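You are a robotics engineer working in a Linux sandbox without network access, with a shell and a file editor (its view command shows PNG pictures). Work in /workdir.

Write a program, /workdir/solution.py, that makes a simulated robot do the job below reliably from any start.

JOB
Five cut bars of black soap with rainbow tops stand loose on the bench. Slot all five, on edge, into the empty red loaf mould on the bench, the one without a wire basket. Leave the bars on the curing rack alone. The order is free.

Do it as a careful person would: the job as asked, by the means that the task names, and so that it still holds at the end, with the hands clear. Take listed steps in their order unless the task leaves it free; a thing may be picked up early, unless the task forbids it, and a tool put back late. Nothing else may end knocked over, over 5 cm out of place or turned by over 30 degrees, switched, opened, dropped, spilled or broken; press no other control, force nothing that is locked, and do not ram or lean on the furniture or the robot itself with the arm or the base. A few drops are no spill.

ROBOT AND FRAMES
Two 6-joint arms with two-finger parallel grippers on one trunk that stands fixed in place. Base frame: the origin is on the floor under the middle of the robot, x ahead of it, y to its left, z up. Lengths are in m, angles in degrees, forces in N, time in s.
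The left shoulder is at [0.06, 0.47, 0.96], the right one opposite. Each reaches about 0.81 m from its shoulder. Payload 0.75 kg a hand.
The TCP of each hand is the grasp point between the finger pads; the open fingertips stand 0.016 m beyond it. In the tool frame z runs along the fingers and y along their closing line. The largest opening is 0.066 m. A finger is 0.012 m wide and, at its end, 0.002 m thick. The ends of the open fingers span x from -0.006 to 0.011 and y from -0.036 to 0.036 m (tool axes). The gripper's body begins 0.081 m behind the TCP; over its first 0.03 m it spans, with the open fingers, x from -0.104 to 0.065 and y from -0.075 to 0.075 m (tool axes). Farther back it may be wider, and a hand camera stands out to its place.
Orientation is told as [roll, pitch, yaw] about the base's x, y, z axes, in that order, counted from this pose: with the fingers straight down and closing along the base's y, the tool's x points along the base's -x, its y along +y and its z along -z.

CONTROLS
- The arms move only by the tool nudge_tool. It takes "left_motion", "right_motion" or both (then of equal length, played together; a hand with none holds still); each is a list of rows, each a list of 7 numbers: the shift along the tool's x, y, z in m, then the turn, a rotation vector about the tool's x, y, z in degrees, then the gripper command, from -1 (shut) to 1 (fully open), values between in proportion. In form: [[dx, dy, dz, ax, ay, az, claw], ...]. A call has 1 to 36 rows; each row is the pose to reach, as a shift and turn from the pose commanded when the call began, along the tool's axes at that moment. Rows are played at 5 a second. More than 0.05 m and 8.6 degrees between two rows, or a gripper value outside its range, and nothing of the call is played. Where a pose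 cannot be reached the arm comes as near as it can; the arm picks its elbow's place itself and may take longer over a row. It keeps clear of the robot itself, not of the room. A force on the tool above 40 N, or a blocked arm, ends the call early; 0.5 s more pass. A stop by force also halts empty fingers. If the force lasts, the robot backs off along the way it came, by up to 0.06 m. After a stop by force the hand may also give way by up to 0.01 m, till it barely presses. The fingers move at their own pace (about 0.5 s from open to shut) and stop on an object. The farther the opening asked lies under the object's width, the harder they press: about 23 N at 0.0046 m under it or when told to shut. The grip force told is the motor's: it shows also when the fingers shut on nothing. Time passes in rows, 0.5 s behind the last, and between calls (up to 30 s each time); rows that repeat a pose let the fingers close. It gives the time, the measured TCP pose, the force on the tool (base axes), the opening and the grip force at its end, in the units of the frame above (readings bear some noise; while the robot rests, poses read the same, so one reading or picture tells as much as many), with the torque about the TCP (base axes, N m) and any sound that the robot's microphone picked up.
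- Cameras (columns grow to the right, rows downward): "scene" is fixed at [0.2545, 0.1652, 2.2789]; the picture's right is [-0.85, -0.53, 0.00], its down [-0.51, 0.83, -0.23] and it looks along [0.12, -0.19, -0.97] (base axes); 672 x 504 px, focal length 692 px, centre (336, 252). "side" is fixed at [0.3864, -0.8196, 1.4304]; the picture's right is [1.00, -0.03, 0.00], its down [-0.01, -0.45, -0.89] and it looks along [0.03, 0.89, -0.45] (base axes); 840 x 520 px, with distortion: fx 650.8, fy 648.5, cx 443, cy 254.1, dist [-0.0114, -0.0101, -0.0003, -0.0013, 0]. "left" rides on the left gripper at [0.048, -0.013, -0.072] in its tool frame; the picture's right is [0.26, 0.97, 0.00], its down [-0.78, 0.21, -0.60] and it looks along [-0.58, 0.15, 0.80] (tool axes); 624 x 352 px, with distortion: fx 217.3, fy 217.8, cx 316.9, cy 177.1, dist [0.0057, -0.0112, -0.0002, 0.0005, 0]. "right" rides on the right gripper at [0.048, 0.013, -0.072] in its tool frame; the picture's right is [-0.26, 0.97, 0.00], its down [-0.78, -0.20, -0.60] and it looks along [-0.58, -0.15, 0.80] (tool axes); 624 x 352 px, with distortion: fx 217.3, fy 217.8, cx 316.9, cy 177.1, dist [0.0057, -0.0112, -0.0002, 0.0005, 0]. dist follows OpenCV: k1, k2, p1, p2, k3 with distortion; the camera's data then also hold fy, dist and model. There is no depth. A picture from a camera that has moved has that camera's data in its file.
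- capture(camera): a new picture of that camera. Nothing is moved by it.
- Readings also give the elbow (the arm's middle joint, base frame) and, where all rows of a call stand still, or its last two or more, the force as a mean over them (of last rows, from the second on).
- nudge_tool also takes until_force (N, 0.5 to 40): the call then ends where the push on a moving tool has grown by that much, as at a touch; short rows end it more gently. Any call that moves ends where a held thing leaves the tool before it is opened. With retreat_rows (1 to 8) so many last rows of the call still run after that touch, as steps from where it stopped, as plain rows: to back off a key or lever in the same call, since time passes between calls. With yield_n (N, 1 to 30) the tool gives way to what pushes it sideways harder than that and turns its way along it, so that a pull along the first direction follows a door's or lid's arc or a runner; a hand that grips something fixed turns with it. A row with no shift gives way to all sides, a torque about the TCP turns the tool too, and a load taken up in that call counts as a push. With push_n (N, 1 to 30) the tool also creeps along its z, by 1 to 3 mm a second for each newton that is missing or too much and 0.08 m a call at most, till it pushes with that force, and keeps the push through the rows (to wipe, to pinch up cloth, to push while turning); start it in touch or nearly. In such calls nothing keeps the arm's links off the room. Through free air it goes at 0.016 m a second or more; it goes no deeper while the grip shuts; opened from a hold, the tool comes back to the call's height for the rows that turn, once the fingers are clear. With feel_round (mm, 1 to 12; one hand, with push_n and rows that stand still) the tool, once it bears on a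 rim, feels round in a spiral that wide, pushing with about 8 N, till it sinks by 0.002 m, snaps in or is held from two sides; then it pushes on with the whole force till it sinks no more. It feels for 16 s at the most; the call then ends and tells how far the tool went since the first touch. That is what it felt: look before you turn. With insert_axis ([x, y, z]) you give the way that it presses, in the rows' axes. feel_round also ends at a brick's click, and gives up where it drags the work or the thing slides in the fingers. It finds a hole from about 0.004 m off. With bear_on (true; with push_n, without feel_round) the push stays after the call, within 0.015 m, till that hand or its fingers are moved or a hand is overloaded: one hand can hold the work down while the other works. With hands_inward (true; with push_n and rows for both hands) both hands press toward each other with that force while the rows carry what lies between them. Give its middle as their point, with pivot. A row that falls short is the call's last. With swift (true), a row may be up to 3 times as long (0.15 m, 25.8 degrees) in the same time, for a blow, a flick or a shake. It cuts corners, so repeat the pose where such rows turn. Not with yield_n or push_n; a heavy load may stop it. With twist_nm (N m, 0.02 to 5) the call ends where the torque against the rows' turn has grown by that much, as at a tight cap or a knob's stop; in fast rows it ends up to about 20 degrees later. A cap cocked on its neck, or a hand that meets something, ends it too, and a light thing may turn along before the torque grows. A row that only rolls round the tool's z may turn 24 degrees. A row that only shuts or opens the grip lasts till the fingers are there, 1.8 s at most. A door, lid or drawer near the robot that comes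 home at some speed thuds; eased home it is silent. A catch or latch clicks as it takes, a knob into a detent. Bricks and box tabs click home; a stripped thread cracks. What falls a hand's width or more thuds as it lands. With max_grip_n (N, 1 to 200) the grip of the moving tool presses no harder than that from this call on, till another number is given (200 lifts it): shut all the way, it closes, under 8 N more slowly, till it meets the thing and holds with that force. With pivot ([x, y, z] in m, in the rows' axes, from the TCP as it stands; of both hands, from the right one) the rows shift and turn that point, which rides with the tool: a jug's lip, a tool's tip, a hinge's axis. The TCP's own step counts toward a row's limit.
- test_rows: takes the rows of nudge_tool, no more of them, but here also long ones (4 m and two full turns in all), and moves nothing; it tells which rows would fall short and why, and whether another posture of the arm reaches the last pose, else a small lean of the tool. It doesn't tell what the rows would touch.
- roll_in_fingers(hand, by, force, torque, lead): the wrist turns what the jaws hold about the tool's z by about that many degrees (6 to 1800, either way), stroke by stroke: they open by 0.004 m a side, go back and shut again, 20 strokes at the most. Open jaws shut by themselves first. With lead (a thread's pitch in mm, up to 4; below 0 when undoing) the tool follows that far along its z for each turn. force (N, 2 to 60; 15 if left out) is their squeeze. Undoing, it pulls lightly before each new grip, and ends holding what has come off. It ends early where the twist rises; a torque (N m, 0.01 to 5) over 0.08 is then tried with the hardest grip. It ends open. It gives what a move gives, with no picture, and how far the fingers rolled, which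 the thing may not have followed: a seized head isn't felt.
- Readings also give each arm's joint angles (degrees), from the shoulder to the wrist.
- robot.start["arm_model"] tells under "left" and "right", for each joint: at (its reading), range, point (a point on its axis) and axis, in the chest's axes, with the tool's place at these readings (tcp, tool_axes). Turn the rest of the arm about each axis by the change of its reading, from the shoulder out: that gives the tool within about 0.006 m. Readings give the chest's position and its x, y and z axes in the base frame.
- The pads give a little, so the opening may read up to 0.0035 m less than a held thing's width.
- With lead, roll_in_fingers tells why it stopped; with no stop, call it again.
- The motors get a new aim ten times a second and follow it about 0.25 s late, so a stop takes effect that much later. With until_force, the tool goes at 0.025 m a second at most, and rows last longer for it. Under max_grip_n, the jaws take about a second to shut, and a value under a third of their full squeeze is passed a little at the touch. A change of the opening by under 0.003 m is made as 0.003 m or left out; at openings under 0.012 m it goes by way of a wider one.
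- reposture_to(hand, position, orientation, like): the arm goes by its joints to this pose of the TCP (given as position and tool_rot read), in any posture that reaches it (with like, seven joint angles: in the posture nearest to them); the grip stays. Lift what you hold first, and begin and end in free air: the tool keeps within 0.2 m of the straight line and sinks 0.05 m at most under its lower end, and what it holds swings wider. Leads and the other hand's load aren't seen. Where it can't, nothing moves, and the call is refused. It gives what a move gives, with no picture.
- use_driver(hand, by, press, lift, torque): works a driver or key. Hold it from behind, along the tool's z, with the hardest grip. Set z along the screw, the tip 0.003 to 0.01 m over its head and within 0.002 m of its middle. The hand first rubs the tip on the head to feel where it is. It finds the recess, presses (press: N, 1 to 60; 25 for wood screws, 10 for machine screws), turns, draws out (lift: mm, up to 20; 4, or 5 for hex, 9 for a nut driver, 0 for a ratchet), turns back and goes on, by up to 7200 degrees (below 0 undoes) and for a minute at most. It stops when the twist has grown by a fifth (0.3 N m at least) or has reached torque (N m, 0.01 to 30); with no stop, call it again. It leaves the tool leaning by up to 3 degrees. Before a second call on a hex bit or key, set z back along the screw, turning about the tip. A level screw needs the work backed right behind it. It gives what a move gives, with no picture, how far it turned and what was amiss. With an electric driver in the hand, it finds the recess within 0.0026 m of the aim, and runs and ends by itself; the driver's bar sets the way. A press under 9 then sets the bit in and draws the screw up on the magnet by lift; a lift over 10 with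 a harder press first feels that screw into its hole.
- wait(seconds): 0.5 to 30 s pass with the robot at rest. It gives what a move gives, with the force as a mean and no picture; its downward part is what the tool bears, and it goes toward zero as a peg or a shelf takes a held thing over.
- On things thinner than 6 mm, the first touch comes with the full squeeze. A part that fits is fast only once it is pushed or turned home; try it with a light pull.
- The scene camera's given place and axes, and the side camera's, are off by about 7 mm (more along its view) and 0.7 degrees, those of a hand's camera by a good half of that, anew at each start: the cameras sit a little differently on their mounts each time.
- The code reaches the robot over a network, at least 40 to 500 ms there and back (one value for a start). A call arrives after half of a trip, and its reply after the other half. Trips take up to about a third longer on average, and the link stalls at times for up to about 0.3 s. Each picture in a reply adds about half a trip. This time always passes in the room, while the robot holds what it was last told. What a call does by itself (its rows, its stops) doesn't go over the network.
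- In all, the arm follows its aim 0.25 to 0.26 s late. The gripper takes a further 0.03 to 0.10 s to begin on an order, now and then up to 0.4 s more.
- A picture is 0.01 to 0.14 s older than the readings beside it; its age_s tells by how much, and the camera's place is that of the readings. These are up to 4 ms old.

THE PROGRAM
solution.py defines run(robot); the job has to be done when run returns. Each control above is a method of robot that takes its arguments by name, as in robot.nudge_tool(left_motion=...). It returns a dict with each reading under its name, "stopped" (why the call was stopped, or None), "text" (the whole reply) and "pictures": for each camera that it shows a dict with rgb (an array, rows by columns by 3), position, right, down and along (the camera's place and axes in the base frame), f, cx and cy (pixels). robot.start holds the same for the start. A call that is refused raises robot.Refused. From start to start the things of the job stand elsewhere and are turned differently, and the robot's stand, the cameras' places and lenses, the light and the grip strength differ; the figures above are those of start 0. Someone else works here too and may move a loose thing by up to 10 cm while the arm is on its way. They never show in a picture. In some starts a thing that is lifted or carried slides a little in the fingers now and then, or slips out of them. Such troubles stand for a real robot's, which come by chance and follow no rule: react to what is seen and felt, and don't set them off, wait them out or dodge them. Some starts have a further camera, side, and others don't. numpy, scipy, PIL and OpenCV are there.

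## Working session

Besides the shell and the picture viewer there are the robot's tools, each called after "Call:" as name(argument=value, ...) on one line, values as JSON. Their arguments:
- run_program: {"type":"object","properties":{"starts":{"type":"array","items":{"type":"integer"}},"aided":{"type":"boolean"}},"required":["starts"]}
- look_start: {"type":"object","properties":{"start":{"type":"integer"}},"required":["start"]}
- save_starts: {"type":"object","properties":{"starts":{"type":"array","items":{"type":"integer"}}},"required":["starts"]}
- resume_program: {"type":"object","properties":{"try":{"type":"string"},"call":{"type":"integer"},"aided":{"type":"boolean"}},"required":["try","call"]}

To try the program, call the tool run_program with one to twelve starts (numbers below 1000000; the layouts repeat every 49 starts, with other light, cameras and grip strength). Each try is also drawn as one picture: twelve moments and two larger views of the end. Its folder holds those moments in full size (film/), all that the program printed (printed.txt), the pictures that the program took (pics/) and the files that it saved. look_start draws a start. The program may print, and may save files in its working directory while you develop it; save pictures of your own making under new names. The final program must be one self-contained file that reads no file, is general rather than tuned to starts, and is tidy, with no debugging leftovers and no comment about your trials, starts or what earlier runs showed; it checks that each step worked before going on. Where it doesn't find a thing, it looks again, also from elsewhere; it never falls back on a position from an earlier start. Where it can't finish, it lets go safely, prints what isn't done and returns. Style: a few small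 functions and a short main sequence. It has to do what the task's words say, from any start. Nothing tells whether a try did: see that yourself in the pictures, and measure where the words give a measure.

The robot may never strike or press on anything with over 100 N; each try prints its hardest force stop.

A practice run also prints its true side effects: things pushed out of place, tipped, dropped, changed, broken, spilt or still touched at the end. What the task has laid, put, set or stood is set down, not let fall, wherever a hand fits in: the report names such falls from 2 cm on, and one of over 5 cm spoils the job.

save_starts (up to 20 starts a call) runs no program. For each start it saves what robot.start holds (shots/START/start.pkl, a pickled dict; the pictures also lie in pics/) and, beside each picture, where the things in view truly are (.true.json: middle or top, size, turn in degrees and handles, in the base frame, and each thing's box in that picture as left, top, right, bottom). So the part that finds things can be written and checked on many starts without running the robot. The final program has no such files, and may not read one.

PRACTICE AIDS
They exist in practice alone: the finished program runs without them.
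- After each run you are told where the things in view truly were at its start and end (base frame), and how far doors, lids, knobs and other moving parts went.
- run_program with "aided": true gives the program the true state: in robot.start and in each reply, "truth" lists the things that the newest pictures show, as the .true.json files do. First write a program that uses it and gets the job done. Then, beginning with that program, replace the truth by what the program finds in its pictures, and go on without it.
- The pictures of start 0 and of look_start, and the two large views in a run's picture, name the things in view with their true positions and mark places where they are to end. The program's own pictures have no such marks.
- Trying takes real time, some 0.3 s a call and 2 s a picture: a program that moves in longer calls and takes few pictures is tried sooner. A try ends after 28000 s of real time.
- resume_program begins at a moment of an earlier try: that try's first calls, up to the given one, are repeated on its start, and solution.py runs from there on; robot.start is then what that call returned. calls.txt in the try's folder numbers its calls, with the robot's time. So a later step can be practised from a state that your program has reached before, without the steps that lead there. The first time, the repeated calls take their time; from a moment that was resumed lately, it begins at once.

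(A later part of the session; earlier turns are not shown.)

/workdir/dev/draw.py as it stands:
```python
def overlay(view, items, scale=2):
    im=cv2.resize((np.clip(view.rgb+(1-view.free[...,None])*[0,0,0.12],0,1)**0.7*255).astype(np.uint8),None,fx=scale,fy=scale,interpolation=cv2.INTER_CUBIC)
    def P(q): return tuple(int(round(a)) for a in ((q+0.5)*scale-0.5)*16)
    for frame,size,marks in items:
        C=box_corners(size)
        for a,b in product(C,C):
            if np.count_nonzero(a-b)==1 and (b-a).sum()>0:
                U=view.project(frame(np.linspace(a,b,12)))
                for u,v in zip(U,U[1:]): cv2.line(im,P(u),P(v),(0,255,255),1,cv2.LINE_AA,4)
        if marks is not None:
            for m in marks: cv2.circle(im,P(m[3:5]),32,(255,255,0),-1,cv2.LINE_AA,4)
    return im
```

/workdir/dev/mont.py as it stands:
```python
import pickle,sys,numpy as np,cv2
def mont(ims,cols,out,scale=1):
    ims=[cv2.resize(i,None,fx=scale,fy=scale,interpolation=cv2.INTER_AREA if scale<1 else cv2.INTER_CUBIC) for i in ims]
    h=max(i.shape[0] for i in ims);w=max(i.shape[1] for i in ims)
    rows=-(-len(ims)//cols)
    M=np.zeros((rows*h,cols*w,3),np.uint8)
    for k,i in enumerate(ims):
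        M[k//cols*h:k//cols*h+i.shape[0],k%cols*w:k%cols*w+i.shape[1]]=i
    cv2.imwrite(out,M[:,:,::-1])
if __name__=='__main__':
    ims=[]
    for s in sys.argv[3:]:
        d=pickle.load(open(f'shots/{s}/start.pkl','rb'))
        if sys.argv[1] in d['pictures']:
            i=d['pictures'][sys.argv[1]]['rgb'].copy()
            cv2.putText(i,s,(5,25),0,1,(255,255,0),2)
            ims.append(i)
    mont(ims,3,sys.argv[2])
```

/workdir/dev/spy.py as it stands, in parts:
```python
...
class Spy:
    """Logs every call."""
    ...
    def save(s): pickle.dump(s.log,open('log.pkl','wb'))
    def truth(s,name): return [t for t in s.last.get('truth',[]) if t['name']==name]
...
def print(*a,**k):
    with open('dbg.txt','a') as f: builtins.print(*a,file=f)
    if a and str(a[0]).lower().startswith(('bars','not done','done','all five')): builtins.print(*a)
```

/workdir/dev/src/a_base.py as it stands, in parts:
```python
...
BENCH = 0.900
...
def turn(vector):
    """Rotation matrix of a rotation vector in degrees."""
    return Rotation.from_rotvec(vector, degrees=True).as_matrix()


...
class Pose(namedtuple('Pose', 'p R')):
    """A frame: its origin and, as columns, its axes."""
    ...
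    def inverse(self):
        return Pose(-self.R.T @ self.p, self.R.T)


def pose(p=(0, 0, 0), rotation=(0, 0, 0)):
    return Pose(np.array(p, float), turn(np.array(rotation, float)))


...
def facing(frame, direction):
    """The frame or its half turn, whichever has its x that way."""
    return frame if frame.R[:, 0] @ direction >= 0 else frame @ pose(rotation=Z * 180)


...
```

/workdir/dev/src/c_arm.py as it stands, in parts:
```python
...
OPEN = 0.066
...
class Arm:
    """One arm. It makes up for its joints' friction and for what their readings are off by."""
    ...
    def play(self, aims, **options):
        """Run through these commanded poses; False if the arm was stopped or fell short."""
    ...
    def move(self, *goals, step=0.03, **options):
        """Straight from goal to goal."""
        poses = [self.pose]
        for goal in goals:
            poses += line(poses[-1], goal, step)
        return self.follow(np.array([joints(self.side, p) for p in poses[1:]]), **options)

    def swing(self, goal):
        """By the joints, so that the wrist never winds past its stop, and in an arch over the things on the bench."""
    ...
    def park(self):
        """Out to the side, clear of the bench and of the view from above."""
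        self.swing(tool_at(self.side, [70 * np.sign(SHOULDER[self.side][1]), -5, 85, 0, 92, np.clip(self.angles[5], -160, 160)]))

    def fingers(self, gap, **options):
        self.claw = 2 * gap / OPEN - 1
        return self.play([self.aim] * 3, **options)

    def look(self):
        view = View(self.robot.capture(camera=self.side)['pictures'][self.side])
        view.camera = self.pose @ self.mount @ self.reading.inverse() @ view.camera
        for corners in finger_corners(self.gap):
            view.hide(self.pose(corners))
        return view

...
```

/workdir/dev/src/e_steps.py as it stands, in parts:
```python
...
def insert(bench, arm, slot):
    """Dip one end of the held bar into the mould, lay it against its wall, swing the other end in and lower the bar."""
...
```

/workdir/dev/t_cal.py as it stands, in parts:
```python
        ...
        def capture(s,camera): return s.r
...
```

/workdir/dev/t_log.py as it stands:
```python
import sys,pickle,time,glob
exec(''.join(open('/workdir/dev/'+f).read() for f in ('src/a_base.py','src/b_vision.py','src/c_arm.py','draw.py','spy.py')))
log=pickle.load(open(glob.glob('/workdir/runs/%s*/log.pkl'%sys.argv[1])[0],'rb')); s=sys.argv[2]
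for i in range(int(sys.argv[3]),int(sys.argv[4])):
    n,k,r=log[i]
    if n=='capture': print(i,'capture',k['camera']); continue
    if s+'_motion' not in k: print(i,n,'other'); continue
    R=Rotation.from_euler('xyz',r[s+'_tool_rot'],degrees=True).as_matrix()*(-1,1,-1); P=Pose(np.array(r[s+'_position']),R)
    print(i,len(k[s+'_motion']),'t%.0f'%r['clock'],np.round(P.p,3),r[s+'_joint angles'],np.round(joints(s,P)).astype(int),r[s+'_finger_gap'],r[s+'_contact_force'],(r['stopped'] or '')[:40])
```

```bash
cd /workdir/runs; grep -v '^      track\|cal \|pre \|dip ' 013_start3/dbg.txt | cut -c1-200
```

```text
SURVEY call 5 score 0.81 loose 5 in 0 offset [0. 0. 0.]
   fingers left [-1.0 1.7 3.8 | -0.0 0.0 0.2] 47
   fingers right [1.8 -5.3 1.0 | -0.1 0.1 0.1] 48
   errors [array([ 1. ,  0.5, -0.1,  0.2, -0.1, -0.5]), array([ 1.1,  0.7, -0.9, -3. , -1.8, -2.6])] mould [0.359 0.001 0.9  ] rms [0.4 3.6 1.  1. ]
SURVEY call 27 score 0.81 loose 5 in 0 offset [10.  7.  0.]
 PLAN right bar [ 0.382 -0.302] grip [-12.5 0.0 60.0 | 0.0 32.0 0.0] gap 0.055 slot (0.097, 6) direct
   hover [-2.7 0.9 2.5 | 0.0 0.0 0.2] 75
   near [-0.4 0.4 0.7 | 0.0 0.0 -0.0] 70 tool [0.2 -0.8 -1.3 | 0.1 0.3 -0.2]
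   down [-2.   0.   0.7]
   take [2.2 -0.6 0.2 | -0.1 -0.2 0.6] gap 0.0255 y -0.5
   high [1.2 -0.4 -2.5 | 0.0 -0.0 0.9] 40
   low [0.1 -0.9 -0.0 | -0.1 -0.0 -0.1] 50
     in   est [1.8 10.1 67.1 | 0.4 -0.3 -0.2] true along 96 across 0 z 66 tilt 6 yaw 0 M [0.352, 0.0, 0.947] 165.0
   miss [1.6 3.1 0.6 | 0.4 0.1 -0.2]
     down est [0.4 2.5 2.3 | 0.1 0.3 -0.1] true along 94 across 0 z 1 tilt 6 yaw 0 M [0.353, 0.001, 0.947] 165.0
     left true along 98 across 0 z 0 tilt 0 yaw 0 M [0.353, 0.001, 0.947] 165.0
SURVEY call 50 score 0.76 loose 4 in 1 offset [10.  7.  0.]
 PLAN right bar [ 0.289 -0.296] grip [-9.0 0.0 60.0 | 0.0 25.0 0.0] gap 0.055 slot (0.05, 6) direct
   hover [2.6 -0.2 2.6 | 0.0 0.0 1.4] 71
   near [-0.2 -0.8 0.2 | 0.0 0.0 0.0] 68 tool [-1.5 0.6 0.5 | 0.2 -0.5 0.3]
   down [ 0.8 -1.9  1.9]
   take [-0.8 0.0 -1.2 | 0.2 -0.2 -0.0] gap 0.0255 y -0.2
   high [0.5 -0.4 -2.4 | -0.1 0.0 0.8] 64
   low [0.3 -0.3 -0.0 | 0.0 -0.1 -0.1] 63
     in   est [2.3 7.4 65.1 | 0.1 -0.5 -0.3] true along 45 across 0 z 62 tilt 6 yaw 1 M [0.353, 0.0, 0.947] 164.0
   miss [0.7 0.4 -3.3 | 0.1 1.4 -0.3]
     down est [0.2 4.7 2.1 | 0.7 0.5 0.1] true along 48 across 0 z 1 tilt 6 yaw 1 M [0.353, 0.0, 0.947] 164.0
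     left true along 52 across -1 z 0 tilt 0 yaw 1 M [0.353, 0.0, 0.947] 164.0
SURVEY call 78 score 0.71 loose 3 in 2 offset [10.  7.  0.]
 PLAN right bar [ 0.489 -0.245] grip [-9.0 0.0 60.0 | 0.0 25.0 0.0] gap 0.055 slot (0.003, 6) direct
   hover [-2.1 -1.0 1.5 | 0.0 0.0 0.1] 76
   near [0.0 0.3 0.6 | 0.0 0.0 -0.1] 76 tool [3.2 -0.7 -4.1 | 0.1 0.9 0.0]
   down [-1.1  0.5  1.4]
   take [1.6 -0.8 -0.1 | -0.2 -0.4 0.3] gap 0.0255 y -0.7
   high [0.9 -0.1 -2.7 | -0.0 -0.0 0.9] 58
   low [0.1 -0.1 0.2 | -0.1 0.0 -0.1] 63
     in   est [1.6 7.0 66.6 | 0.3 0.2 0.0] true along 0 across 1 z 65 tilt 6 yaw 1 M [0.352, 0.0, 0.947] 164.0
   miss [-0.3 -0.0 -0.8 | 0.3 1.8 0.0]
     down est [-1.0 1.0 4.7 | 0.3 0.9 0.2] true along 0 across 0 z 4 tilt 6 yaw 1 M [0.352, 0.0, 0.947] 164.0
     left true along 4 across 0 z 0 tilt 0 yaw 1 M [0.352, 0.0, 0.947] 164.0
SURVEY call 102 score 0.67 loose 2 in 3 offset [10.  7.  0.]
 PLAN left bar [0.401 0.218] grip [-9.0 0.0 60.0 | 0.0 25.0 0.0] gap 0.055 slot (-0.044, 6) direct
   hover [-2.0 -4.9 0.0 | 0.0 0.0 -0.1] 22
   near [0.4 0.1 0.3 | 0.0 0.0 -0.1] 70 tool [-1.1 1.8 -2.0 | -0.3 -0.2 0.2]
   down [ 1.6 -0.1  1.3]
   take [-1.7 1.0 -0.9 | 0.2 0.3 -0.5] gap 0.0255 y 0.8
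   STOP 115 stopped in row 5 (left hand): the held thing left the tool; the commanded pose is now the measured one
   TEXT 115 heard: thud stopped in row 5 (left hand): the held thing left the tool; the commanded pose is now the measured one
   LOST
SURVEY call 119 score 0.67 loose 2 in 3 offset [10.  7.  0.]
 PLAN left bar [0.299 0.259] grip [-9.0 0.0 60.0 | 0.0 25.0 0.0] gap 0.055 slot (-0.044, 6) direct
   hover [5.0 1.0 0.0 | 0.0 0.0 0.9] 55
   near [0.8 0.0 2.8 | 0.0 0.0 0.2] 58 tool [1.1 -2.8 -4.4 | -0.3 0.7 -0.1]
   down [-0.2 -1.   2.4]
   take [1.0 0.9 -2.1 | 0.2 -0.3 0.3] gap 0.0255 y 0.6
   high [0.6 4.3 -1.8 | -0.0 0.0 1.3] 66
   low [-0.1 -0.3 1.4 | -0.1 0.0 -0.1] 73
     in   est [-0.6 -6.6 63.7 | -0.1 -0.2 0.0] true along -45 across -1 z 63 tilt 6 yaw 0 M [0.352, 0.0, 0.947] 164.0
   miss [-0.4 0.4 -3.5 | -0.1 -0.0 0.0]
     down est [-0.2 0.1 0.9 | -0.1 0.4 0.0] true along -46 across 0 z 1 tilt 6 yaw 0 M [0.352, 0.0, 0.947] 164.0
     left true along -42 across 0 z 0 tilt 0 yaw 0 M [0.352, 0.0, 0.947] 164.0
SURVEY call 145 score 0.63 loose 1 in 4 offset [10.  7.  0.]
 PLAN left bar [0.589 0.257] grip [-9.0 0.0 60.0 | 0.0 25.0 0.0] gap 0.055 slot (-0.097, 0) direct
   hover: none []
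SURVEY call 152 score 0.63 loose 1 in 4 offset [10.  7.  0.]
 PLAN left bar [0.589 0.257] grip [-9.0 0.0 60.0 | 0.0 25.0 0.0] gap 0.055 slot (-0.097, 0) direct
   hover: none []
SURVEY call 158 score 0.63 loose 1 in 4 offset [10.  7.  0.]
 PLAN left bar [0.589 0.258] grip [-9.0 0.0 60.0 | 0.0 25.0 0.0] gap 0.055 slot (-0.097, 0) direct
   hover: none []
SURVEY call 164 score 0.63 loose 1 in 4 offset [10.  7.  0.]
 PLAN left bar [0.589 0.257] grip [-9.0 0.0 60.0 | 0.0 25.0 0.0] gap 0.055 slot (-0.097, 0) direct
   hover: none []
SURVEY call 170 score 0.63 loose 1 in 4 offset [10.  7.  0.]
 PLAN left bar [0.589 0.257] grip [-9.0 0.0 60.0 | 0.0 25.0 0.0] gap 0.055 slot (-0.097, 0) direct
   hover: none []
SURVEY call 176 score 0.63 loose 1 in 4 offset [10.  7.  0.]
 PLAN left bar [0.589 0.258] grip [-9.0 0.0 60.0 | 0.0 25.0 0.0] gap 0.055 slot (-0.097, 0) direct
   hover: none []
SURVEY call 182 score 0.63 loose 1 in 4 offset [10.  7.  0.]
 PLAN left bar [0.589 0.257] grip [-9.0 0.0 60.0 | 0.0 25.0 0.0] gap 0.055 slot (-0.097, 0) direct
   hover: none []
SURVEY call 188 score 0.63 loose 1 in 4 offset [10.  7.  0.]
 PLAN left bar [0.589 0.257] grip [-9.0 0.0 60.0 | 0.0 25.0 0.0] gap 0.055 slot (-0.097, 0) direct
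   hover: none []
SURVEY call 194 score 0.63 loose 1 in 4 offset [10.  7.  0.]
 PLAN left bar [0.589 0.258] grip [-9.0 0.0 60.0 | 0.0 25.0 0.0] gap 0.055 slot (-0.097, 0) direct
   hover: none []
bars in the mould: 4
```

```bash
cd /workdir/runs/013_start0; sed -n 104,112p calls.txt | cut -c1-200; cd /workdir/dev; cat > t_log2.py <<'E'
import sys,pickle,glob
import numpy as np
log=pickle.load(open(glob.glob('/workdir/runs/%s*/log.pkl'%sys.argv[1])[0],'rb'))
print(len(log))
E
ls -la /workdir/runs/013_start0/log.pkl; python3 t_log2.py 013_start0; python3 t_log.py 013_start0 left 99 112
```

```text
104 235.4 s capture
105 237.5 s nudge_tool
106 239.1 s nudge_tool
107 239.4 s capture
108 241.9 s nudge_tool
109 246.7 s nudge_tool
110 247.7 s nudge_tool
111 247.9 s capture
112 253.7 s nudge_tool
-rw-r--r-- 1 agent agent 34021538 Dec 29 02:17 /workdir/runs/013_start0/log.pkl
145
```

```bash
cd /workdir/dev; rm -f dbg.txt t_log2.py; sed -i '2a del print' t_log.py; python3 t_log.py 013_start0 left 101 111; echo; python3 t_log.py 013_start0 right 136 144; echo; python3 t_log.py 013_start3 left 108 118; echo; python3 t_log.py 013_start1 right 273 280; echo;  python3 t_log.py 013_start1 right 33 60
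```

```text
101 capture left
102 3 t234 [0.406 0.255 1.048] [13.2, 18.4, 0.0, 79.2, 42.0, 102.7, 61.6] [-13  30  68 -42 103 -62] 0.0545 [-15.0, 3.5, -4.2] 
103 3 t235 [0.416 0.255 1.003] [13.2, 21.6, 0.0, 82.5, 40.3, 97.2, 56.6] [-13  33  71 -40  97 -57] 0.0545 [3.8, -1.6, 6.1] 
104 capture left
105 5 t238 [0.417 0.254 0.965] [13.2, 24.2, 0.0, 86.1, 39.9, 92.6, 52.9] [-13  35  75 -40  93 -53] 0.0545 [4.1, 0.4, 5.8] 
106 3 t239 [0.417 0.254 0.964] [13.3, 24.3, 0.0, 86.1, 39.9, 92.6, 52.9] [-13  35  75 -40  93 -53] 0.0255 [-1.9, 1.6, 5.5] 
107 capture left
108 6 t242 [0.415 0.254 1.074] [13.3, 19.7, 0.0, 71.9, 42.4, 106.8, 64.3] [-13  31  61 -42 107 -64] 0.0 [-3.5, 1.1, -1.4] stopped in row 5 (left hand): the held t
109 20 t247 [0.164 0.749 1.122] [-70.9, -16.8, 0.0, 96.4, 2.1, 90.9, 60.7] [ 71  -6  85  -2  91 -61] 0.0 [4.7, 11.9, 10.1] 
110 1 t248 [0.163 0.75  1.122] [-71.1, -16.9, 0.0, 96.4, 2.0, 90.9, 60.7] [ 71  -6  85  -2  91 -61] 0.0 [4.1, 11.5, 8.9] 

136 3 t301 [ 0.418 -0.167  1.006] [24.6, 22.9, 0.0, 77.5, 39.5, 86.4, 75.3] [25 34 66 39 86 75] 0.0545 [2.5, 1.0, 5.6] 
137 capture right
138 5 t303 [ 0.416 -0.167  0.965] [24.8, 24.6, 0.0, 82.7, 39.8, 81.0, 70.9] [25 36 72 40 81 71] 0.0545 [2.3, 0.8, 5.0] 
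139 3 t305 [ 0.416 -0.166  0.964] [24.7, 24.7, 0.0, 82.8, 40.0, 80.9, 70.8] [25 36 72 40 81 71] 0.0255 [-1.1, -1.5, 4.9] 
140 capture right
141 6 t308 [ 0.417 -0.166  1.084] [24.6, 21.9, 0.0, 64.0, 40.1, 97.5, 84.4] [25 33 53 40 98 84] 0.0 [9.5, 3.2, 7.1] stopped in row 6 (right hand): the held 
142 20 t312 [ 0.249 -0.733  1.113] [-58.5, -11.4, 0.0, 93.0, 6.8, 90.6, 82.5] [-58   0  82   7  90  83] 0.0 [8.1, -10.8, 7.6] 
143 4 t314 [ 0.163 -0.753  1.116] [-71.3, -16.4, 0.0, 97.2, 2.1, 89.8, 82.0] [-71  -5  86   2  90  82] 0.0 [4.9, -11.9, 7.3] 

108 3 t246 [0.4   0.22  1.049] [46.9, 16.9, 0.0, 72.9, -23.0, 98.6, -70.9] [-47  28  62  23  99  71] 0.0551 [-9.2, 10.4, -5.7] 
109 3 t247 [0.397 0.222 1.004] [47.2, 16.6, 0.0, 82.0, -23.0, 90.3, -68.0] [-47  28  71  23  90  68] 0.0551 [2.7, -1.9, 6.1] 
110 capture left
111 5 t250 [0.395 0.222 0.964] [47.2, 18.0, 0.0, 87.8, -23.1, 83.7, -65.3] [-47  29  77  23  84  65] 0.0551 [1.9, -1.9, 6.0] 
112 3 t251 [0.395 0.222 0.964] [47.2, 18.0, 0.0, 87.8, -23.1, 83.6, -65.1] [-47  29  77  23  84  65] 0.0255 [0.5, 1.4, 5.2] 
113 capture left
114 6 t253 [0.394 0.223 1.087] [47.1, 15.8, 0.0, 67.2, -23.6, 104.7, -74.0] [-47  27  56  24 105  74] 0.0255 [-10.8, 13.3, -10.8] 
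115 20 t255 [0.392 0.208 1.099] [47.5, 15.3, 0.0, 64.5, -20.5, 103.7, -58.7] [-47  27  53  20 104  59] 0.0 [9.4, -11.3, 6.4] stopped in row 5 (left hand): the held t
116 capture left
117 20 t260 [0.273 0.71  1.126] [-46.6, -10.5, 0.0, 89.3, -2.9, 94.6, -60.9] [47  1 78  3 95 61] 0.0 [9.2, 8.5, 8.7] 

273 3 t673 [ 0.356 -0.041  1.011] [68.8, 29.3, 0.0, 65.1, -37.4, 84.1, -93.3] [ 69  40  54 -37  84 -93] 0.0543 [2.6, 4.4, 8.1] 
274 capture right
275 5 t676 [ 0.359 -0.05   0.969] [68.0, 29.7, 0.0, 72.3, -38.0, 78.3, -89.4] [ 68  41  61 -38  78 -89] 0.0543 [0.4, 3.6, 7.7] 
276 3 t677 [ 0.36  -0.05   0.968] [68.1, 29.8, 0.0, 72.5, -38.3, 78.1, -89.2] [ 68  41  61 -38  78 -89] 0.0255 [1.5, 8.3, 9.3] 
277 capture right
278 6 t680 [ 0.362 -0.048  1.061] [68.1, 29.2, 0.0, 56.0, -38.4, 91.9, -99.9] [  68   40   45  -38   92 -100] 0.0 [3.9, 12.0, 6.9] stopped in row 5 (right hand): the held 
279 20 t685 [ 0.411 -0.631  1.101] [-17.7, 1.5, 0.0, 81.6, -13.5, 91.5, -103.1] [ -18   13   70  -13   91 -103] 0.0 [17.7, -5.7, 7.9] 

33 19 t115 [ 0.343 -0.371  1.046] [38.7, -11.2, 0.0, 110.1, -30.0, 86.4, -82.4] [ 39   0  99 -30  86 -82] 0.0661 [0.0, 0.0, 6.0] 
34 capture right
35 3 t117 [ 0.343 -0.371  1.046] [39.0, -11.1, 0.0, 110.2, -30.4, 86.4, -82.4] [ 39   0  99 -30  86 -82] 0.0551 [0.3, -0.1, 5.3] 
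36 3 t119 [ 0.339 -0.373  1.006] [39.0, -10.0, 0.0, 117.1, -30.7, 79.6, -78.7] [ 39   1 106 -31  80 -79] 0.0551 [1.2, 1.2, 7.9] 
37 capture right
38 5 t122 [ 0.337 -0.371  0.967] [39.5, -6.8, 0.0, 121.7, -31.4, 73.9, -73.9] [ 39   4 110 -31  74 -74] 0.0551 [1.6, 1.5, 7.6] 
39 3 t123 [ 0.338 -0.371  0.967] [39.4, -6.8, 0.0, 121.7, -31.4, 73.8, -73.9] [ 39   4 111 -31  74 -74] 0.0255 [-2.1, 3.0, 7.3] 
40 capture right
41 6 t126 [ 0.336 -0.372  1.092] [39.1, -12.9, 0.0, 103.0, -29.3, 94.2, -87.0] [ 39  -2  92 -29  94 -87] 0.0255 [1.1, 0.5, -10.3] 
42 20 t131 [ 0.395 -0.19   1.124] [39.5, 9.2, 0.0, 66.7, 0.8, 92.7, 29.0] [40 20 56  1 93 29] 0.0255 [-16.0, -12.3, -15.3] 
43 18 t136 [ 0.433 -0.052  1.117] [39.1, 32.3, 0.0, 37.5, 26.4, 90.1, 128.0] [ 39  43  26  26  90 128] 0.0255 [-23.6, -18.8, -16.0] 
44 capture right
45 6 t139 [ 0.494 -0.042  1.084] [37.3, 37.2, 0.0, 36.7, 23.4, 78.7, 121.2] [ 37  48  25  23  79 121] 0.0255 [-11.3, -7.6, -3.2] 
46 capture right
47 3 t142 [ 0.498 -0.044  1.067] [37.1, 36.7, 0.0, 40.7, 22.8, 75.8, 120.7] [ 37  48  29  23  76 121] 0.0255 [4.3, 3.9, 3.1] stopped in row 3 (right hand): the force
48 3 t144 [ 0.498 -0.045  1.064] [37.1, 34.8, 0.0, 45.0, 23.2, 72.5, 119.2] [ 37  46  34  23  73 119] 0.0255 [28.4, 21.4, 9.2] 
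49 17 t148 [ 0.5   -0.038  1.058] [40.2, 42.6, 0.0, 29.4, 13.4, 83.1, 124.4] [ 40  54  18  13  83 124] 0.0255 [-25.0, -22.8, -13.8] 
50 capture right
51 9 t150 [ 0.49  -0.043  1.062] [40.4, 40.2, 0.0, 32.4, 13.5, 83.7, 124.3] [ 40  51  21  13  84 124] 0.0255 [-24.1, -21.6, -13.1] stopped in row 3 (right hand): the force
52 capture right
53 20 t158 [ 0.336 -0.295  1.085] [26.1, 6.1, 0.0, 80.5, 11.4, 112.5, 22.6] [ 26  17  69  11 112  23] 0.0255 [17.9, 13.0, 1.0] 
54 1 t159 [ 0.336 -0.295  1.085] [26.1, 6.0, 0.0, 80.6, 11.4, 112.6, 22.5] [ 26  17  69  11 113  23] 0.0255 [17.1, 12.7, -0.4] 
55 5 t161 [ 0.331 -0.295  1.044] [26.1, 3.8, 0.0, 90.9, 11.2, 102.3, 21.7] [ 26  15  80  11 102  22] 0.0255 [-9.5, -6.2, -9.6] stopped in row 5 (right hand): the force
56 18 t165 [ 0.341 -0.29   0.978] [26.2, 7.3, 0.0, 99.0, 10.9, 89.7, 19.7] [26 18 88 11 90 20] 0.0258 [-1.2, 1.1, 12.9] 
57 3 t167 [ 0.339 -0.287  0.974] [26.4, 7.8, 0.0, 99.1, 11.5, 89.7, 19.3] [26 19 88 12 90 19] 0.0334 [-2.8, 3.2, 10.3] 
58 9 t170 [ 0.338 -0.291  1.092] [25.9, 4.5, 0.0, 80.4, 12.2, 110.3, 22.6] [ 26  16  69  12 110  23] 0.0334 [-3.2, -0.6, -10.1] 
59 20 t174 [ 0.192 -0.741  1.118] [-66.4, -14.5, 0.0, 94.8, 3.6, 93.2, 16.6] [-66  -3  84   4  93  17] 0.0334 [6.3, -12.7, 8.4] 
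```

```bash
cd /workdir/dev; python3 - <<'E'
import pickle,cv2,numpy as np,sys
sys.path.insert(0,'.')
from mont import mont
log=pickle.load(open('/workdir/runs/013_start3/log.pkl','rb'))
ims=[]
for i in (116,119,150,110):
    n,k,r=log[i]
    if n!='capture':
        i=next(j for j in range(i,len(log)) if log[j][0]=='capture'); n,k,r=log[i]
    im=list(r['pictures'].values())[0]['rgb']; print(i,k,[ (t['centre'],t.get('yaw'),t.get('tilt'),t.get('size')) for t in r.get('truth',[]) if t['name'].startswith('bar of rainbow') and t['centre'][1]>0.1])
    if k['camera']=='scene': im=im[100:452,0:624]
    ims.append(im)
mont(ims,2,'/tmp/z.png',1)
print(log[116][2]['truth'][0])
E
```

```text
116 {'camera': 'left'} [([0.289, 0.259, 0.936], 170.0, 0, [0.088, 0.026, 0.073]), ([0.582, 0.242, 0.921], 9.0, 96, [0.088, 0.026, 0.073])]
119 {'camera': 'scene'} [([0.289, 0.259, 0.936], 170.0, 0, [0.088, 0.026, 0.073]), ([0.582, 0.242, 0.921], 9.0, 96, [0.088, 0.026, 0.073])]
152 {'camera': 'scene'} [([0.582, 0.242, 0.921], 9.0, 96, [0.088, 0.026, 0.073])]
110 {'camera': 'left'} [([0.289, 0.259, 0.936], 170.0, 0, [0.088, 0.026, 0.073]), ([0.392, 0.218, 0.936], -116.0, 0, [0.088, 0.026, 0.073])]
{'name': 'bar of rainbow soap', 'centre': [0.289, 0.259, 0.936], 'size': [0.088, 0.026, 0.073], 'yaw': 170.0, 'tilt': 0, 'foot_top_z': [0.9, 0.972]}
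```

View /tmp/z.png

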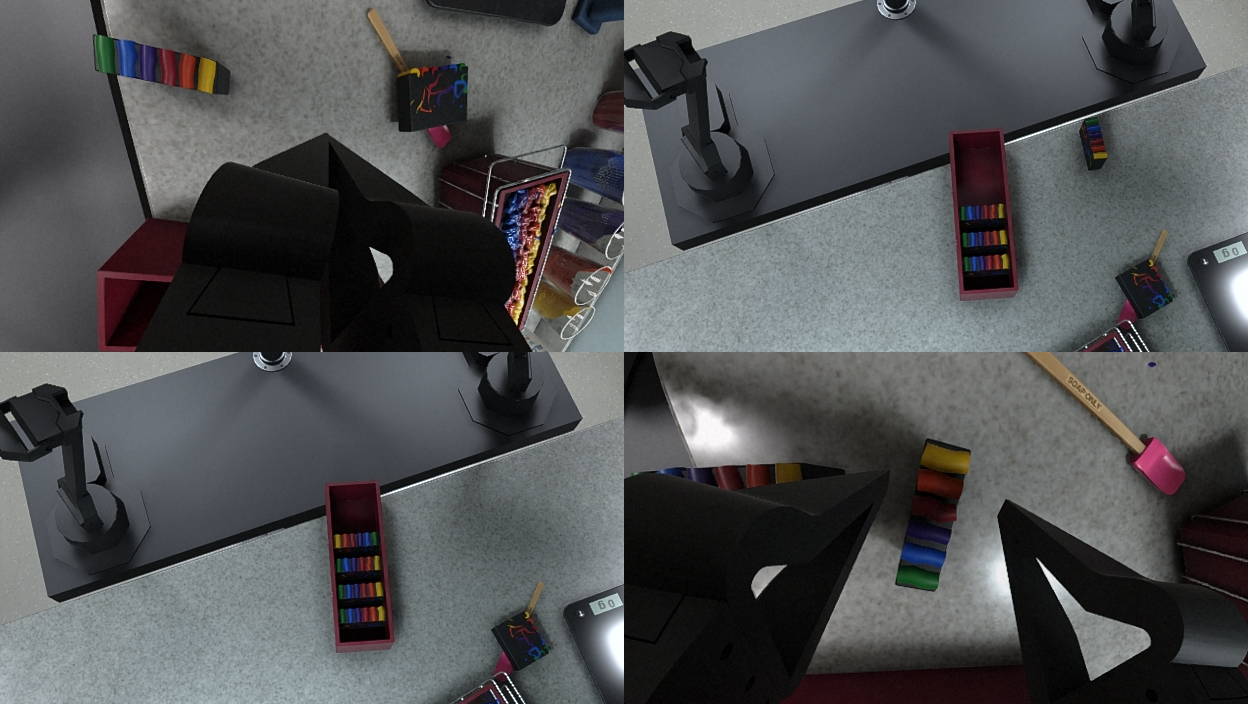

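```bash
cd /workdir/dev; cat exp.sh; cat > x_slip.py <<'E'
def run(robot):
    robot=Spy(robot)
    arm=Arm(robot,'left'); arm.claw=-1.0
    def bars(): return [(t['centre'],t['yaw'],t['tilt']) for t in robot.truth('bar of rainbow soap') if t['centre'][1]>0.1 and t['centre'][0]>0.3]
    for i in range(N):
        ok=arm.move(arm.pose+Z*STEP,step=0.03)
        v=arm.look()
        builtins.print(i,ok,round(robot.last['clock'],1),np.round(arm.pose.p,3),arm.gap,bars())
        if arm.gap<0.01: break
    robot.save()
E
./exp.sh x_slip.py "N=7;STEP=0.02"
```

```text
#!/bin/bash
cd /workdir/dev; (cat src/[a-f]_*.py draw.py spy.py; echo "$2"; cat $1) > ../solution.py; python3 -m py_compile ../solution.py
```

Call:
resume_program(try="013_start3", call=113, aided=true)

```text
start 3: the program ran to its end; ended at 262 s after 14 calls; force stops 0; side effects: none; picture: runs/014_start3/film.png
truly, at the start (base frame, m): bar of rainbow soap middle [0.289, 0.259, 0.936], turned 170.0 degrees; spare mould top [0.352, 0.002, 0.906], turned 165.0 degrees; bar of rainbow soap middle [0.28, -0.293, 0.936], turned 117.0 degrees; bar of rainbow soap middle [0.392, 0.218, 0.936], turned -116.0 degrees; bar of rainbow soap middle [0.375, -0.299, 0.936], turned -118.0 degrees; bar of rainbow soap middle [0.481, -0.242, 0.936], turned -133.0 degrees; empty loaf mould middle [0.352, 0.002, 0.947], turned 165.0 degrees; pink spatula spoon middle [0.562, 0.258, 0.904], turned -47.0 degrees
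truly, at the end (base frame, m): bar of rainbow soap middle [0.289, 0.259, 0.936], turned 170.0 degrees; bar of rainbow soap middle [0.404, -0.015, 0.942], turned -106.0 degrees; bar of rainbow soap middle [0.403, 0.392, 0.922], turned 67.0 degrees; bar of rainbow soap middle [0.447, -0.027, 0.942], turned -106.0 degrees; bar of rainbow soap middle [0.356, -0.001, 0.942], turned -105.0 degrees; pink spatula spoon middle [0.562, 0.258, 0.904], turned -47.0 degrees; empty loaf mould middle [0.352, 0.0, 0.947], turned 164.0 degrees; kitchen scale tare button middle [0.574, 0.37, 0.919], slid to -0.0 (shut 0.0, open 0.002); lid middle [0.3, -1.005, 1.106], turned -110.0 degrees; soap trimming middle [0.373, -0.824, 0.906], turned -18.0 degrees; washing-up liquid middle [0.3, -1.005, 1.006], turned -110.0 degrees; soap trimming middle [0.402, -0.781, 0.904], turned -65.0 degrees; soap trimming middle [0.368, -0.913, 0.905], turned 76.0 degrees; soap trimming middle [0.401, -0.867, 0.904], turned 29.0 degrees; kitchen scale middle [0.66, 0.425, 0.909], turned -90.0 degrees; rainbow soap loaf middle [0.715, -0.001, 0.952]
truly, parts that move: kitchen scale tare button slides from 0 (shut) to 2 (open) mm: -0 at the start, -0 to -0 on the way, -0 at the end; microwave door turns from 0 (shut) to 100 (open) degrees: 0 at the start, 0 to 0 on the way, 0 at the end
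0 True 252.4 [0.394 0.224 0.976] 0.0255 [([0.391, 0.22, 0.949], -117.0, 2)]
1 True 253.9 [0.394 0.225 0.994] 0.0255 [([0.391, 0.222, 0.965], -117.0, 5)]
2 True 255.4 [0.393 0.225 1.014] 0.0255 [([0.391, 0.222, 0.984], -117.0, 5)]
3 True 256.9 [0.392 0.225 1.034] 0.0255 [([0.39, 0.222, 1.003], -117.0, 5)]
4 True 258.4 [0.394 0.226 1.054] 0.0255 [([0.391, 0.223, 1.024], -117.0, 6)]
5 True 259.8 [0.394 0.225 1.071] 0.0255 [([0.391, 0.221, 1.041], -117.0, 6)]
6 True 261.3 [0.394 0.225 1.091] 0.0263 [([0.382, 0.304, 0.953], -179.0, 99)]
```

```bash
cd /workdir/dev; cat > x_slip.py <<'E'
def run(robot):
    robot=Spy(robot)
    arm=Arm(robot,'left'); arm.claw=2*0.055/OPEN-1
    def bars(): return [(t['centre'],t['yaw'],t['tilt']) for t in robot.truth('bar of rainbow soap') if t['centre'][1]>0.1 and abs(t['centre'][0]-0.289)>0.004]
    if DEEP: arm.move(arm.pose+Z*-DEEP)
    arm.fingers(0,**({'max_grip_n':GRIP} if GRIP else {})); arm.fingers(0)
    builtins.print('grip',arm.gap,robot.last['left_finger_force'])
    for i in range(N):
        ok=arm.move(arm.pose+Z*STEP,step=0.03)
        v=arm.look()
        builtins.print(i,ok,round(robot.last['clock'],1),np.round(arm.pose.p,3),arm.gap,bars())
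        if arm.gap<0.01: break
    robot.save()
E
./exp.sh x_slip.py "N=5;STEP=0.04;DEEP=0;GRIP=8"
```

```text
(no output)
```

Call:
resume_program(try="013_start3", call=111, aided=true)

```text
start 3: the program ran to its end; ended at 262 s after 10 calls; force stops 0; side effects: none; picture: runs/015_start3/film.png
truly, at the start (base frame, m): bar of rainbow soap middle [0.289, 0.259, 0.936], turned 170.0 degrees; spare mould top [0.352, 0.002, 0.906], turned 165.0 degrees; bar of rainbow soap middle [0.28, -0.293, 0.936], turned 117.0 degrees; bar of rainbow soap middle [0.392, 0.218, 0.936], turned -116.0 degrees; bar of rainbow soap middle [0.375, -0.299, 0.936], turned -118.0 degrees; bar of rainbow soap middle [0.481, -0.242, 0.936], turned -133.0 degrees; empty loaf mould middle [0.352, 0.002, 0.947], turned 165.0 degrees; pink spatula spoon middle [0.562, 0.258, 0.904], turned -47.0 degrees
truly, at the end (base frame, m): bar of rainbow soap middle [0.289, 0.259, 0.936], turned 170.0 degrees; bar of rainbow soap middle [0.404, -0.015, 0.942], turned -106.0 degrees; bar of rainbow soap middle [0.455, 0.371, 0.913], turned 22.0 degrees; bar of rainbow soap middle [0.447, -0.027, 0.942], turned -106.0 degrees; bar of rainbow soap middle [0.356, -0.001, 0.942], turned -105.0 degrees; pink spatula spoon middle [0.562, 0.258, 0.904], turned -47.0 degrees; empty loaf mould middle [0.352, 0.0, 0.947], turned 164.0 degrees; kitchen scale tare button middle [0.574, 0.37, 0.919], slid to -0.0 (shut 0.0, open 0.002); lid middle [0.3, -1.005, 1.106], turned -110.0 degrees; soap trimming middle [0.373, -0.824, 0.906], turned -18.0 degrees; washing-up liquid middle [0.3, -1.005, 1.006], turned -110.0 degrees; soap trimming middle [0.402, -0.781, 0.904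], turned -65.0 degrees; soap trimming middle [0.368, -0.913, 0.905], turned 76.0 degrees; soap trimming middle [0.401, -0.867, 0.904], turned 29.0 degrees; kitchen scale middle [0.66, 0.425, 0.909], turned -90.0 degrees; rainbow soap loaf middle [0.715, -0.001, 0.952]
truly, parts that move: kitchen scale tare button slides from 0 (shut) to 2 (open) mm: -0 at the start, -0 to -0 on the way, -0 at the end; microwave door turns from 0 (shut) to 100 (open) degrees: 0 at the start, 0 to 0 on the way, 0 at the end
grip 0.0259 9.3
0 True 255.5 [0.393 0.224 0.996] 0.0259 [([0.39, 0.22, 0.967], -117.0, 5)]
1 True 257.2 [0.394 0.223 1.034] 0.0259 [([0.391, 0.22, 1.004], -117.0, 5)]
2 True 258.9 [0.394 0.224 1.077] 0.0259 [([0.391, 0.22, 1.048], -117.0, 5)]
3 False 261.7 [0.396 0.224 1.113] 0.0 [([0.455, 0.371, 0.913], 22.0, 90)]
```

```bash
cd /workdir/dev; cat > x_slip.py <<'E'
def run(robot):
    robot=Spy(robot)
    arm=Arm(robot,'left'); arm.claw=2*0.055/OPEN-1
    def bars(): return [(t['centre'],t['yaw'],t['tilt']) for t in robot.truth('bar of rainbow soap') if t['centre'][1]>0.1 and abs(t['centre'][0]-0.289)>0.004]
    arm.fingers(0)
    ok=arm.move(arm.pose+Z*0.10,step=0.03)
    v=arm.look()
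    builtins.print(ok,round(robot.last['clock'],1),np.round(arm.pose.p,3),arm.gap,bars())
    arm.claw=1.0; arm.play([arm.aim])
    v=arm.look()
    builtins.print(round(robot.last['clock'],1),np.round(arm.pose.p,3),arm.gap,bars())
    robot.save()
E
./exp.sh x_slip.py ""
```

```text
(no output)
```

Call:
resume_program(try="013_start3", call=111, aided=true)

```text
start 3: the program ran to its end; ended at 255 s after 5 calls; force stops 0; side effects: none; picture: runs/016_start3/film.png
truly, at the start (base frame, m): bar of rainbow soap middle [0.289, 0.259, 0.936], turned 170.0 degrees; spare mould top [0.352, 0.002, 0.906], turned 165.0 degrees; bar of rainbow soap middle [0.28, -0.293, 0.936], turned 117.0 degrees; bar of rainbow soap middle [0.392, 0.218, 0.936], turned -116.0 degrees; bar of rainbow soap middle [0.375, -0.299, 0.936], turned -118.0 degrees; bar of rainbow soap middle [0.481, -0.242, 0.936], turned -133.0 degrees; empty loaf mould middle [0.352, 0.002, 0.947], turned 165.0 degrees; pink spatula spoon middle [0.562, 0.258, 0.904], turned -47.0 degrees
truly, at the end (base frame, m): bar of rainbow soap middle [0.282, 0.26, 0.936], turned 172.0 degrees; bar of rainbow soap middle [0.404, -0.015, 0.942], turned -106.0 degrees; bar of rainbow soap middle [0.374, 0.273, 0.913], turned -100.0 degrees; bar of rainbow soap middle [0.447, -0.027, 0.942], turned -106.0 degrees; bar of rainbow soap middle [0.356, -0.001, 0.942], turned -105.0 degrees; pink spatula spoon middle [0.562, 0.258, 0.904], turned -47.0 degrees; empty loaf mould middle [0.352, 0.0, 0.947], turned 164.0 degrees; kitchen scale tare button middle [0.574, 0.37, 0.919], slid to -0.0 (shut 0.0, open 0.002); lid middle [0.3, -1.005, 1.106], turned -110.0 degrees; soap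 trimming middle [0.373, -0.824, 0.906], turned -18.0 degrees; washing-up liquid middle [0.3, -1.005, 1.006], turned -110.0 degrees; soap trimming middle [0.402, -0.781, 0.904], turned -65.0 degrees; soap trimming middle [0.368, -0.913, 0.905], turned 76.0 degrees; soap trimming middle [0.401, -0.867, 0.904], turned 29.0 degrees; kitchen scale middle [0.66, 0.425, 0.909], turned -90.0 degrees; rainbow soap loaf middle [0.715, -0.001, 0.952]
truly, parts that move: kitchen scale tare button slides from 0 (shut) to 2 (open) mm: -0 at the start, -0 to -0 on the way, -0 at the end
False 253.2 [0.394 0.225 1.06 ] 0.0 [([0.282, 0.26, 0.936], 172.0, 0), ([0.374, 0.273, 0.913], -100.0, 90)]
254.9 [0.394 0.225 1.06 ] 0.0659 [([0.282, 0.26, 0.936], 172.0, 0), ([0.374, 0.273, 0.913], -100.0, 90)]
```

```bash
cd /workdir/dev; tail -3 ../runs/015_start3/calls.txt; cat > x_look.py <<'E'
def setup(robot):
    arm=Arm(robot,'left'); arm.error=np.array([1.0,0.5,-0.1,0.2,-0.1,-0.5]); arm.mount=pose((-0.001,0.0017,0.0038)).inverse()
    return arm
def flat(robot):
    return [(t['centre'],t['yaw'],t['tilt']) for t in robot.truth('bar of rainbow soap') if t['centre'][1]>0.1 and abs(t['centre'][0]-0.289)>0.004]
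def run(robot):
    robot=Spy(robot); arm=setup(robot)
    arm.claw=1.0
    for k,(yaw,tilt,z) in enumerate(((22+180,30,0.06),(22+90,45,0.05),(22+270,45,0.05))):
        arm.swing(pose((0.455,0.371,0.926+z),Z*yaw)@pose(rotation=Y*(180+tilt)))
        v=arm.look(); cv2.imwrite('l%d.png'%k,v.data['rgb'][:,:,::-1])
        builtins.print(np.round(arm.angles),flat(robot))
    arm.park()
    cv2.imwrite('l3.png',robot.capture(camera='scene')['pictures']['scene']['rgb'][100:452,:624,::-1])
    robot.save()
E
./exp.sh x_look.py ""
```

```text
119 259.0 s capture
120 261.7 s nudge_tool
121 261.9 s capture
```

Call:
resume_program(try="015_start3", call=121, aided=true)

```text
start 3: the program ran to its end; ended at 296 s after 13 calls; force stops 0; side effects: none; picture: runs/017_start3/film.png
truly, at the start (base frame, m): bar of rainbow soap middle [0.289, 0.259, 0.936], turned 170.0 degrees; spare mould top [0.352, 0.002, 0.906], turned 165.0 degrees; bar of rainbow soap middle [0.28, -0.293, 0.936], turned 117.0 degrees; bar of rainbow soap middle [0.392, 0.218, 0.936], turned -116.0 degrees; bar of rainbow soap middle [0.375, -0.299, 0.936], turned -118.0 degrees; bar of rainbow soap middle [0.481, -0.242, 0.936], turned -133.0 degrees; empty loaf mould middle [0.352, 0.002, 0.947], turned 165.0 degrees; pink spatula spoon middle [0.562, 0.258, 0.904], turned -47.0 degrees
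truly, at the end (base frame, m): bar of rainbow soap middle [0.268, 0.265, 0.936], turned 164.0 degrees; bar of rainbow soap middle [0.404, -0.015, 0.942], turned -106.0 degrees; bar of rainbow soap middle [0.371, 0.244, 0.913], turned -80.0 degrees; bar of rainbow soap middle [0.447, -0.027, 0.942], turned -106.0 degrees; bar of rainbow soap middle [0.356, -0.001, 0.942], turned -105.0 degrees; lid middle [0.3, -1.005, 1.106], turned -110.0 degrees; soap trimming middle [0.373, -0.824, 0.906], turned -18.0 degrees; washing-up liquid middle [0.3, -1.005, 1.006], turned -110.0 degrees; soap trimming middle [0.402, -0.781, 0.904], turned -65.0 degrees; soap trimming middle [0.368, -0.913, 0.905], turned 76.0 degrees; soap trimming middle [0.401, -0.867, 0.904], turned 29.0 degrees; stick blender middle [0.57, 0.71, 1.07], turned -90.0 degrees
truly, parts that move: kitchen scale tare button slides from 0 (shut) to 2 (open) mm: -0 at the start, -0 to -0 on the way, -0 at the end
[-25.   8. 101.  27.  52. 121.] [([0.268, 0.265, 0.936], 164.0, 0), ([0.371, 0.244, 0.913], -80.0, 90)]
[  4.  14. 103. -52.  60. -80.] [([0.268, 0.265, 0.936], 164.0, 0), ([0.371, 0.244, 0.913], -80.0, 90)]
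[-28.  43.  59.  30. 112.  44.] [([0.268, 0.265, 0.936], 164.0, 0), ([0.371, 0.244, 0.913], -80.0, 90)]
```

```bash
cd /workdir/dev; cat > m.py <<'E'
import sys,glob,cv2
from mont import mont
f=sorted(glob.glob('/workdir/runs/%s*/%s'%(sys.argv[1],sys.argv[2])))
mont([cv2.imread(x)[:,:,::-1].copy() for x in f],int(sys.argv[3]),'/tmp/z.png',float(sys.argv[4]))
E
python3 m.py 017 'l?.png' 2 1
```

```text
(no output)
```

View /tmp/z.png

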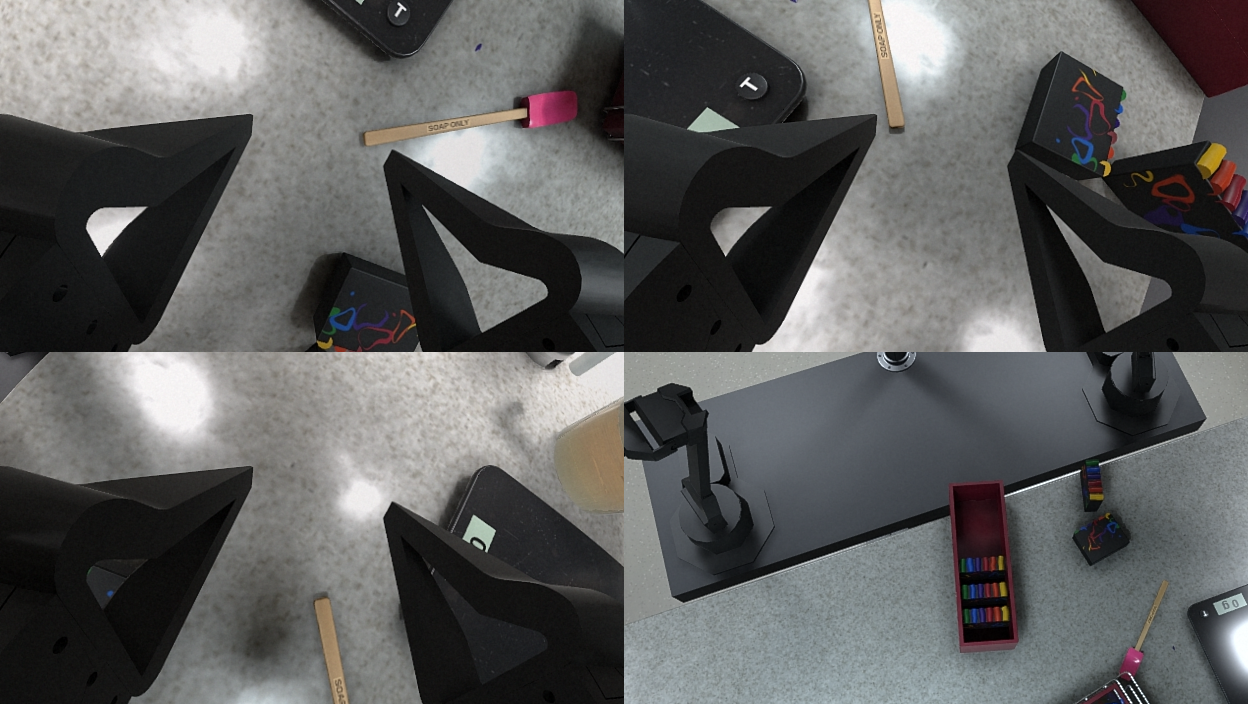

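```bash
cd /workdir/dev; cat > x_roll.py <<'E'
def setup(robot):
    arm=Arm(robot,'left'); arm.error=np.array([1.0,0.5,-0.1,0.2,-0.1,-0.5]); arm.mount=pose((-0.001,0.0017,0.0038)).inverse()
    return arm
def flat(robot):
    return [(t['centre'],t['yaw'],t['tilt']) for t in robot.truth('bar of rainbow soap') if t['centre'][1]>0.1 and t['centre'][0]>0.3]
def run(robot):
    robot=Spy(robot); arm=setup(robot)
    c,yaw,_=flat(robot)[0]
    F=facing(pose((c[0],c[1],BENCH),Z*(yaw+90)),X)   # x outward over the foot
    O=F@pose((0.036,0,0))
    K=np.array([0.011,0,0.016])
    def tool(theta,c,up=0):
        k=turn(Y*theta)@np.array([-D,0,0.026-c])+Z*up
        R=turn(Y*(180+LEAN))
        return O@Pose(k-R@K,R)
    n=[0]
    def look(tag):
        v=arm.look(); cv2.imwrite('l%d.png'%n[0],v.data['rgb'][:,:,::-1]); n[0]+=1
        builtins.print(tag,np.round(O.inverse()(arm.pose(K))*1e3,1),np.round(arm.angles),flat(robot),robot.last['left_contact_force'])
    arm.claw=2*GAP/OPEN-1
    arm.swing(tool(0,0,0.08)); arm.move(tool(0,0,0.01)); arm.move(tool(0,0,0.004)); look('over')
    arm.move(tool(0,C),step=0.003,free=False); look('press')
    for a,b in ((0,25),(25,50),(50,70),(70,90)):
        arm.move(*[tool(t,C) for t in np.linspace(a,b,5)[1:]],free=False); look(b)
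    arm.move(arm.pose+O.R[:,0]*0.015,arm.pose+O.R[:,0]*0.02+Z*0.1); look('end')
    robot.save()
E
./exp.sh x_roll.py "D=0.006;C=0.005;LEAN=12;GAP=0.045"
```

```text
(no output)
```

Call:
resume_program(try="015_start3", call=121, aided=true)

```text
start 3: the program ran to its end; ended at 280 s after 16 calls; force stops 0; side effects: none; picture: runs/018_start3/film.png
truly, at the start (base frame, m): bar of rainbow soap middle [0.289, 0.259, 0.936], turned 170.0 degrees; spare mould top [0.352, 0.002, 0.906], turned 165.0 degrees; bar of rainbow soap middle [0.28, -0.293, 0.936], turned 117.0 degrees; bar of rainbow soap middle [0.392, 0.218, 0.936], turned -116.0 degrees; bar of rainbow soap middle [0.375, -0.299, 0.936], turned -118.0 degrees; bar of rainbow soap middle [0.481, -0.242, 0.936], turned -133.0 degrees; empty loaf mould middle [0.352, 0.002, 0.947], turned 165.0 degrees; pink spatula spoon middle [0.562, 0.258, 0.904], turned -47.0 degrees
truly, at the end (base frame, m): bar of rainbow soap middle [0.278, 0.262, 0.936], turned 170.0 degrees; spare mould top [0.352, 0.0, 0.906], turned 164.0 degrees; bar of rainbow soap middle [0.404, -0.015, 0.942], turned -106.0 degrees; bar of rainbow soap middle [0.351, 0.263, 0.936], turned -85.0 degrees; bar of rainbow soap middle [0.447, -0.027, 0.942], turned -106.0 degrees; bar of rainbow soap middle [0.356, -0.001, 0.942], turned -105.0 degrees; pink spatula spoon middle [0.562, 0.258, 0.904], turned -47.0 degrees; empty loaf mould middle [0.352, 0.0, 0.947], turned 164.0 degrees; kitchen scale tare button middle [0.574, 0.37, 0.919], slid to -0.0 (shut 0.0, open 0.002); lid middle [0.3, -1.005, 1.106], turned -110.0 degrees; rainbow soap loaf middle [0.715, -0.001, 0.952]; wire basket middle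 [0.714, 0.002, 0.957], turned -79.0 degrees; loaf mould middle [0.715, 0.0, 0.953], turned -79.0 degrees; soap trimming middle [0.373, -0.824, 0.906], turned -18.0 degrees; washing-up liquid middle [0.3, -1.005, 1.006], turned -110.0 degrees; soap trimming middle [0.402, -0.781, 0.904], turned -65.0 degrees
truly, parts that move: kitchen scale tare button slides from 0 (shut) to 2 (open) mm: -0 at the start, -0 to -0 on the way, -0 at the end
over [-5.5 -0.9 30.7] [-37.  42.  57.  -2.  93.  -8.] [([0.351, 0.263, 0.936], -85.0, 0)] [2.9, -0.6, 5.8]
press [-6.5 -1.2 21.4] [-37.  42.  58.  -2.  91.  -8.] [([0.351, 0.263, 0.936], -85.0, 0)] [3.1, -1.0, 6.8]
25 [ 1.7  0.  22.9] [-36.  44.  55.  -2.  93.  -8.] [([0.351, 0.263, 0.936], -85.0, 0)] [-16.7, 11.5, -4.1]
50 [10.9 -0.5 19.8] [-36.  46.  51.  -2.  95.  -8.] [([0.351, 0.263, 0.936], -85.0, 0)] [-18.3, 11.9, -4.8]
70 [20.   0.1 13.2] [-36.  48.  49.  -2.  94.  -7.] [([0.351, 0.263, 0.936], -85.0, 0)] [-14.4, 9.4, -1.9]
90 [22.3  0.2  6. ] [-36.  49.  49.  -2.  93.  -7.] [([0.351, 0.263, 0.936], -85.0, 0)] [-16.7, 11.1, -1.7]
end [3.880e+01 1.000e-01 1.052e+02] [-36.  60.   9.  -2. 123.  -8.] [([0.351, 0.263, 0.936], -85.0, 0)] [-12.0, 7.9, -2.9]
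```

```bash
cd /workdir/dev; python3 m.py 018 'l?.png' 3 0.7
```

```text
(no output)
```

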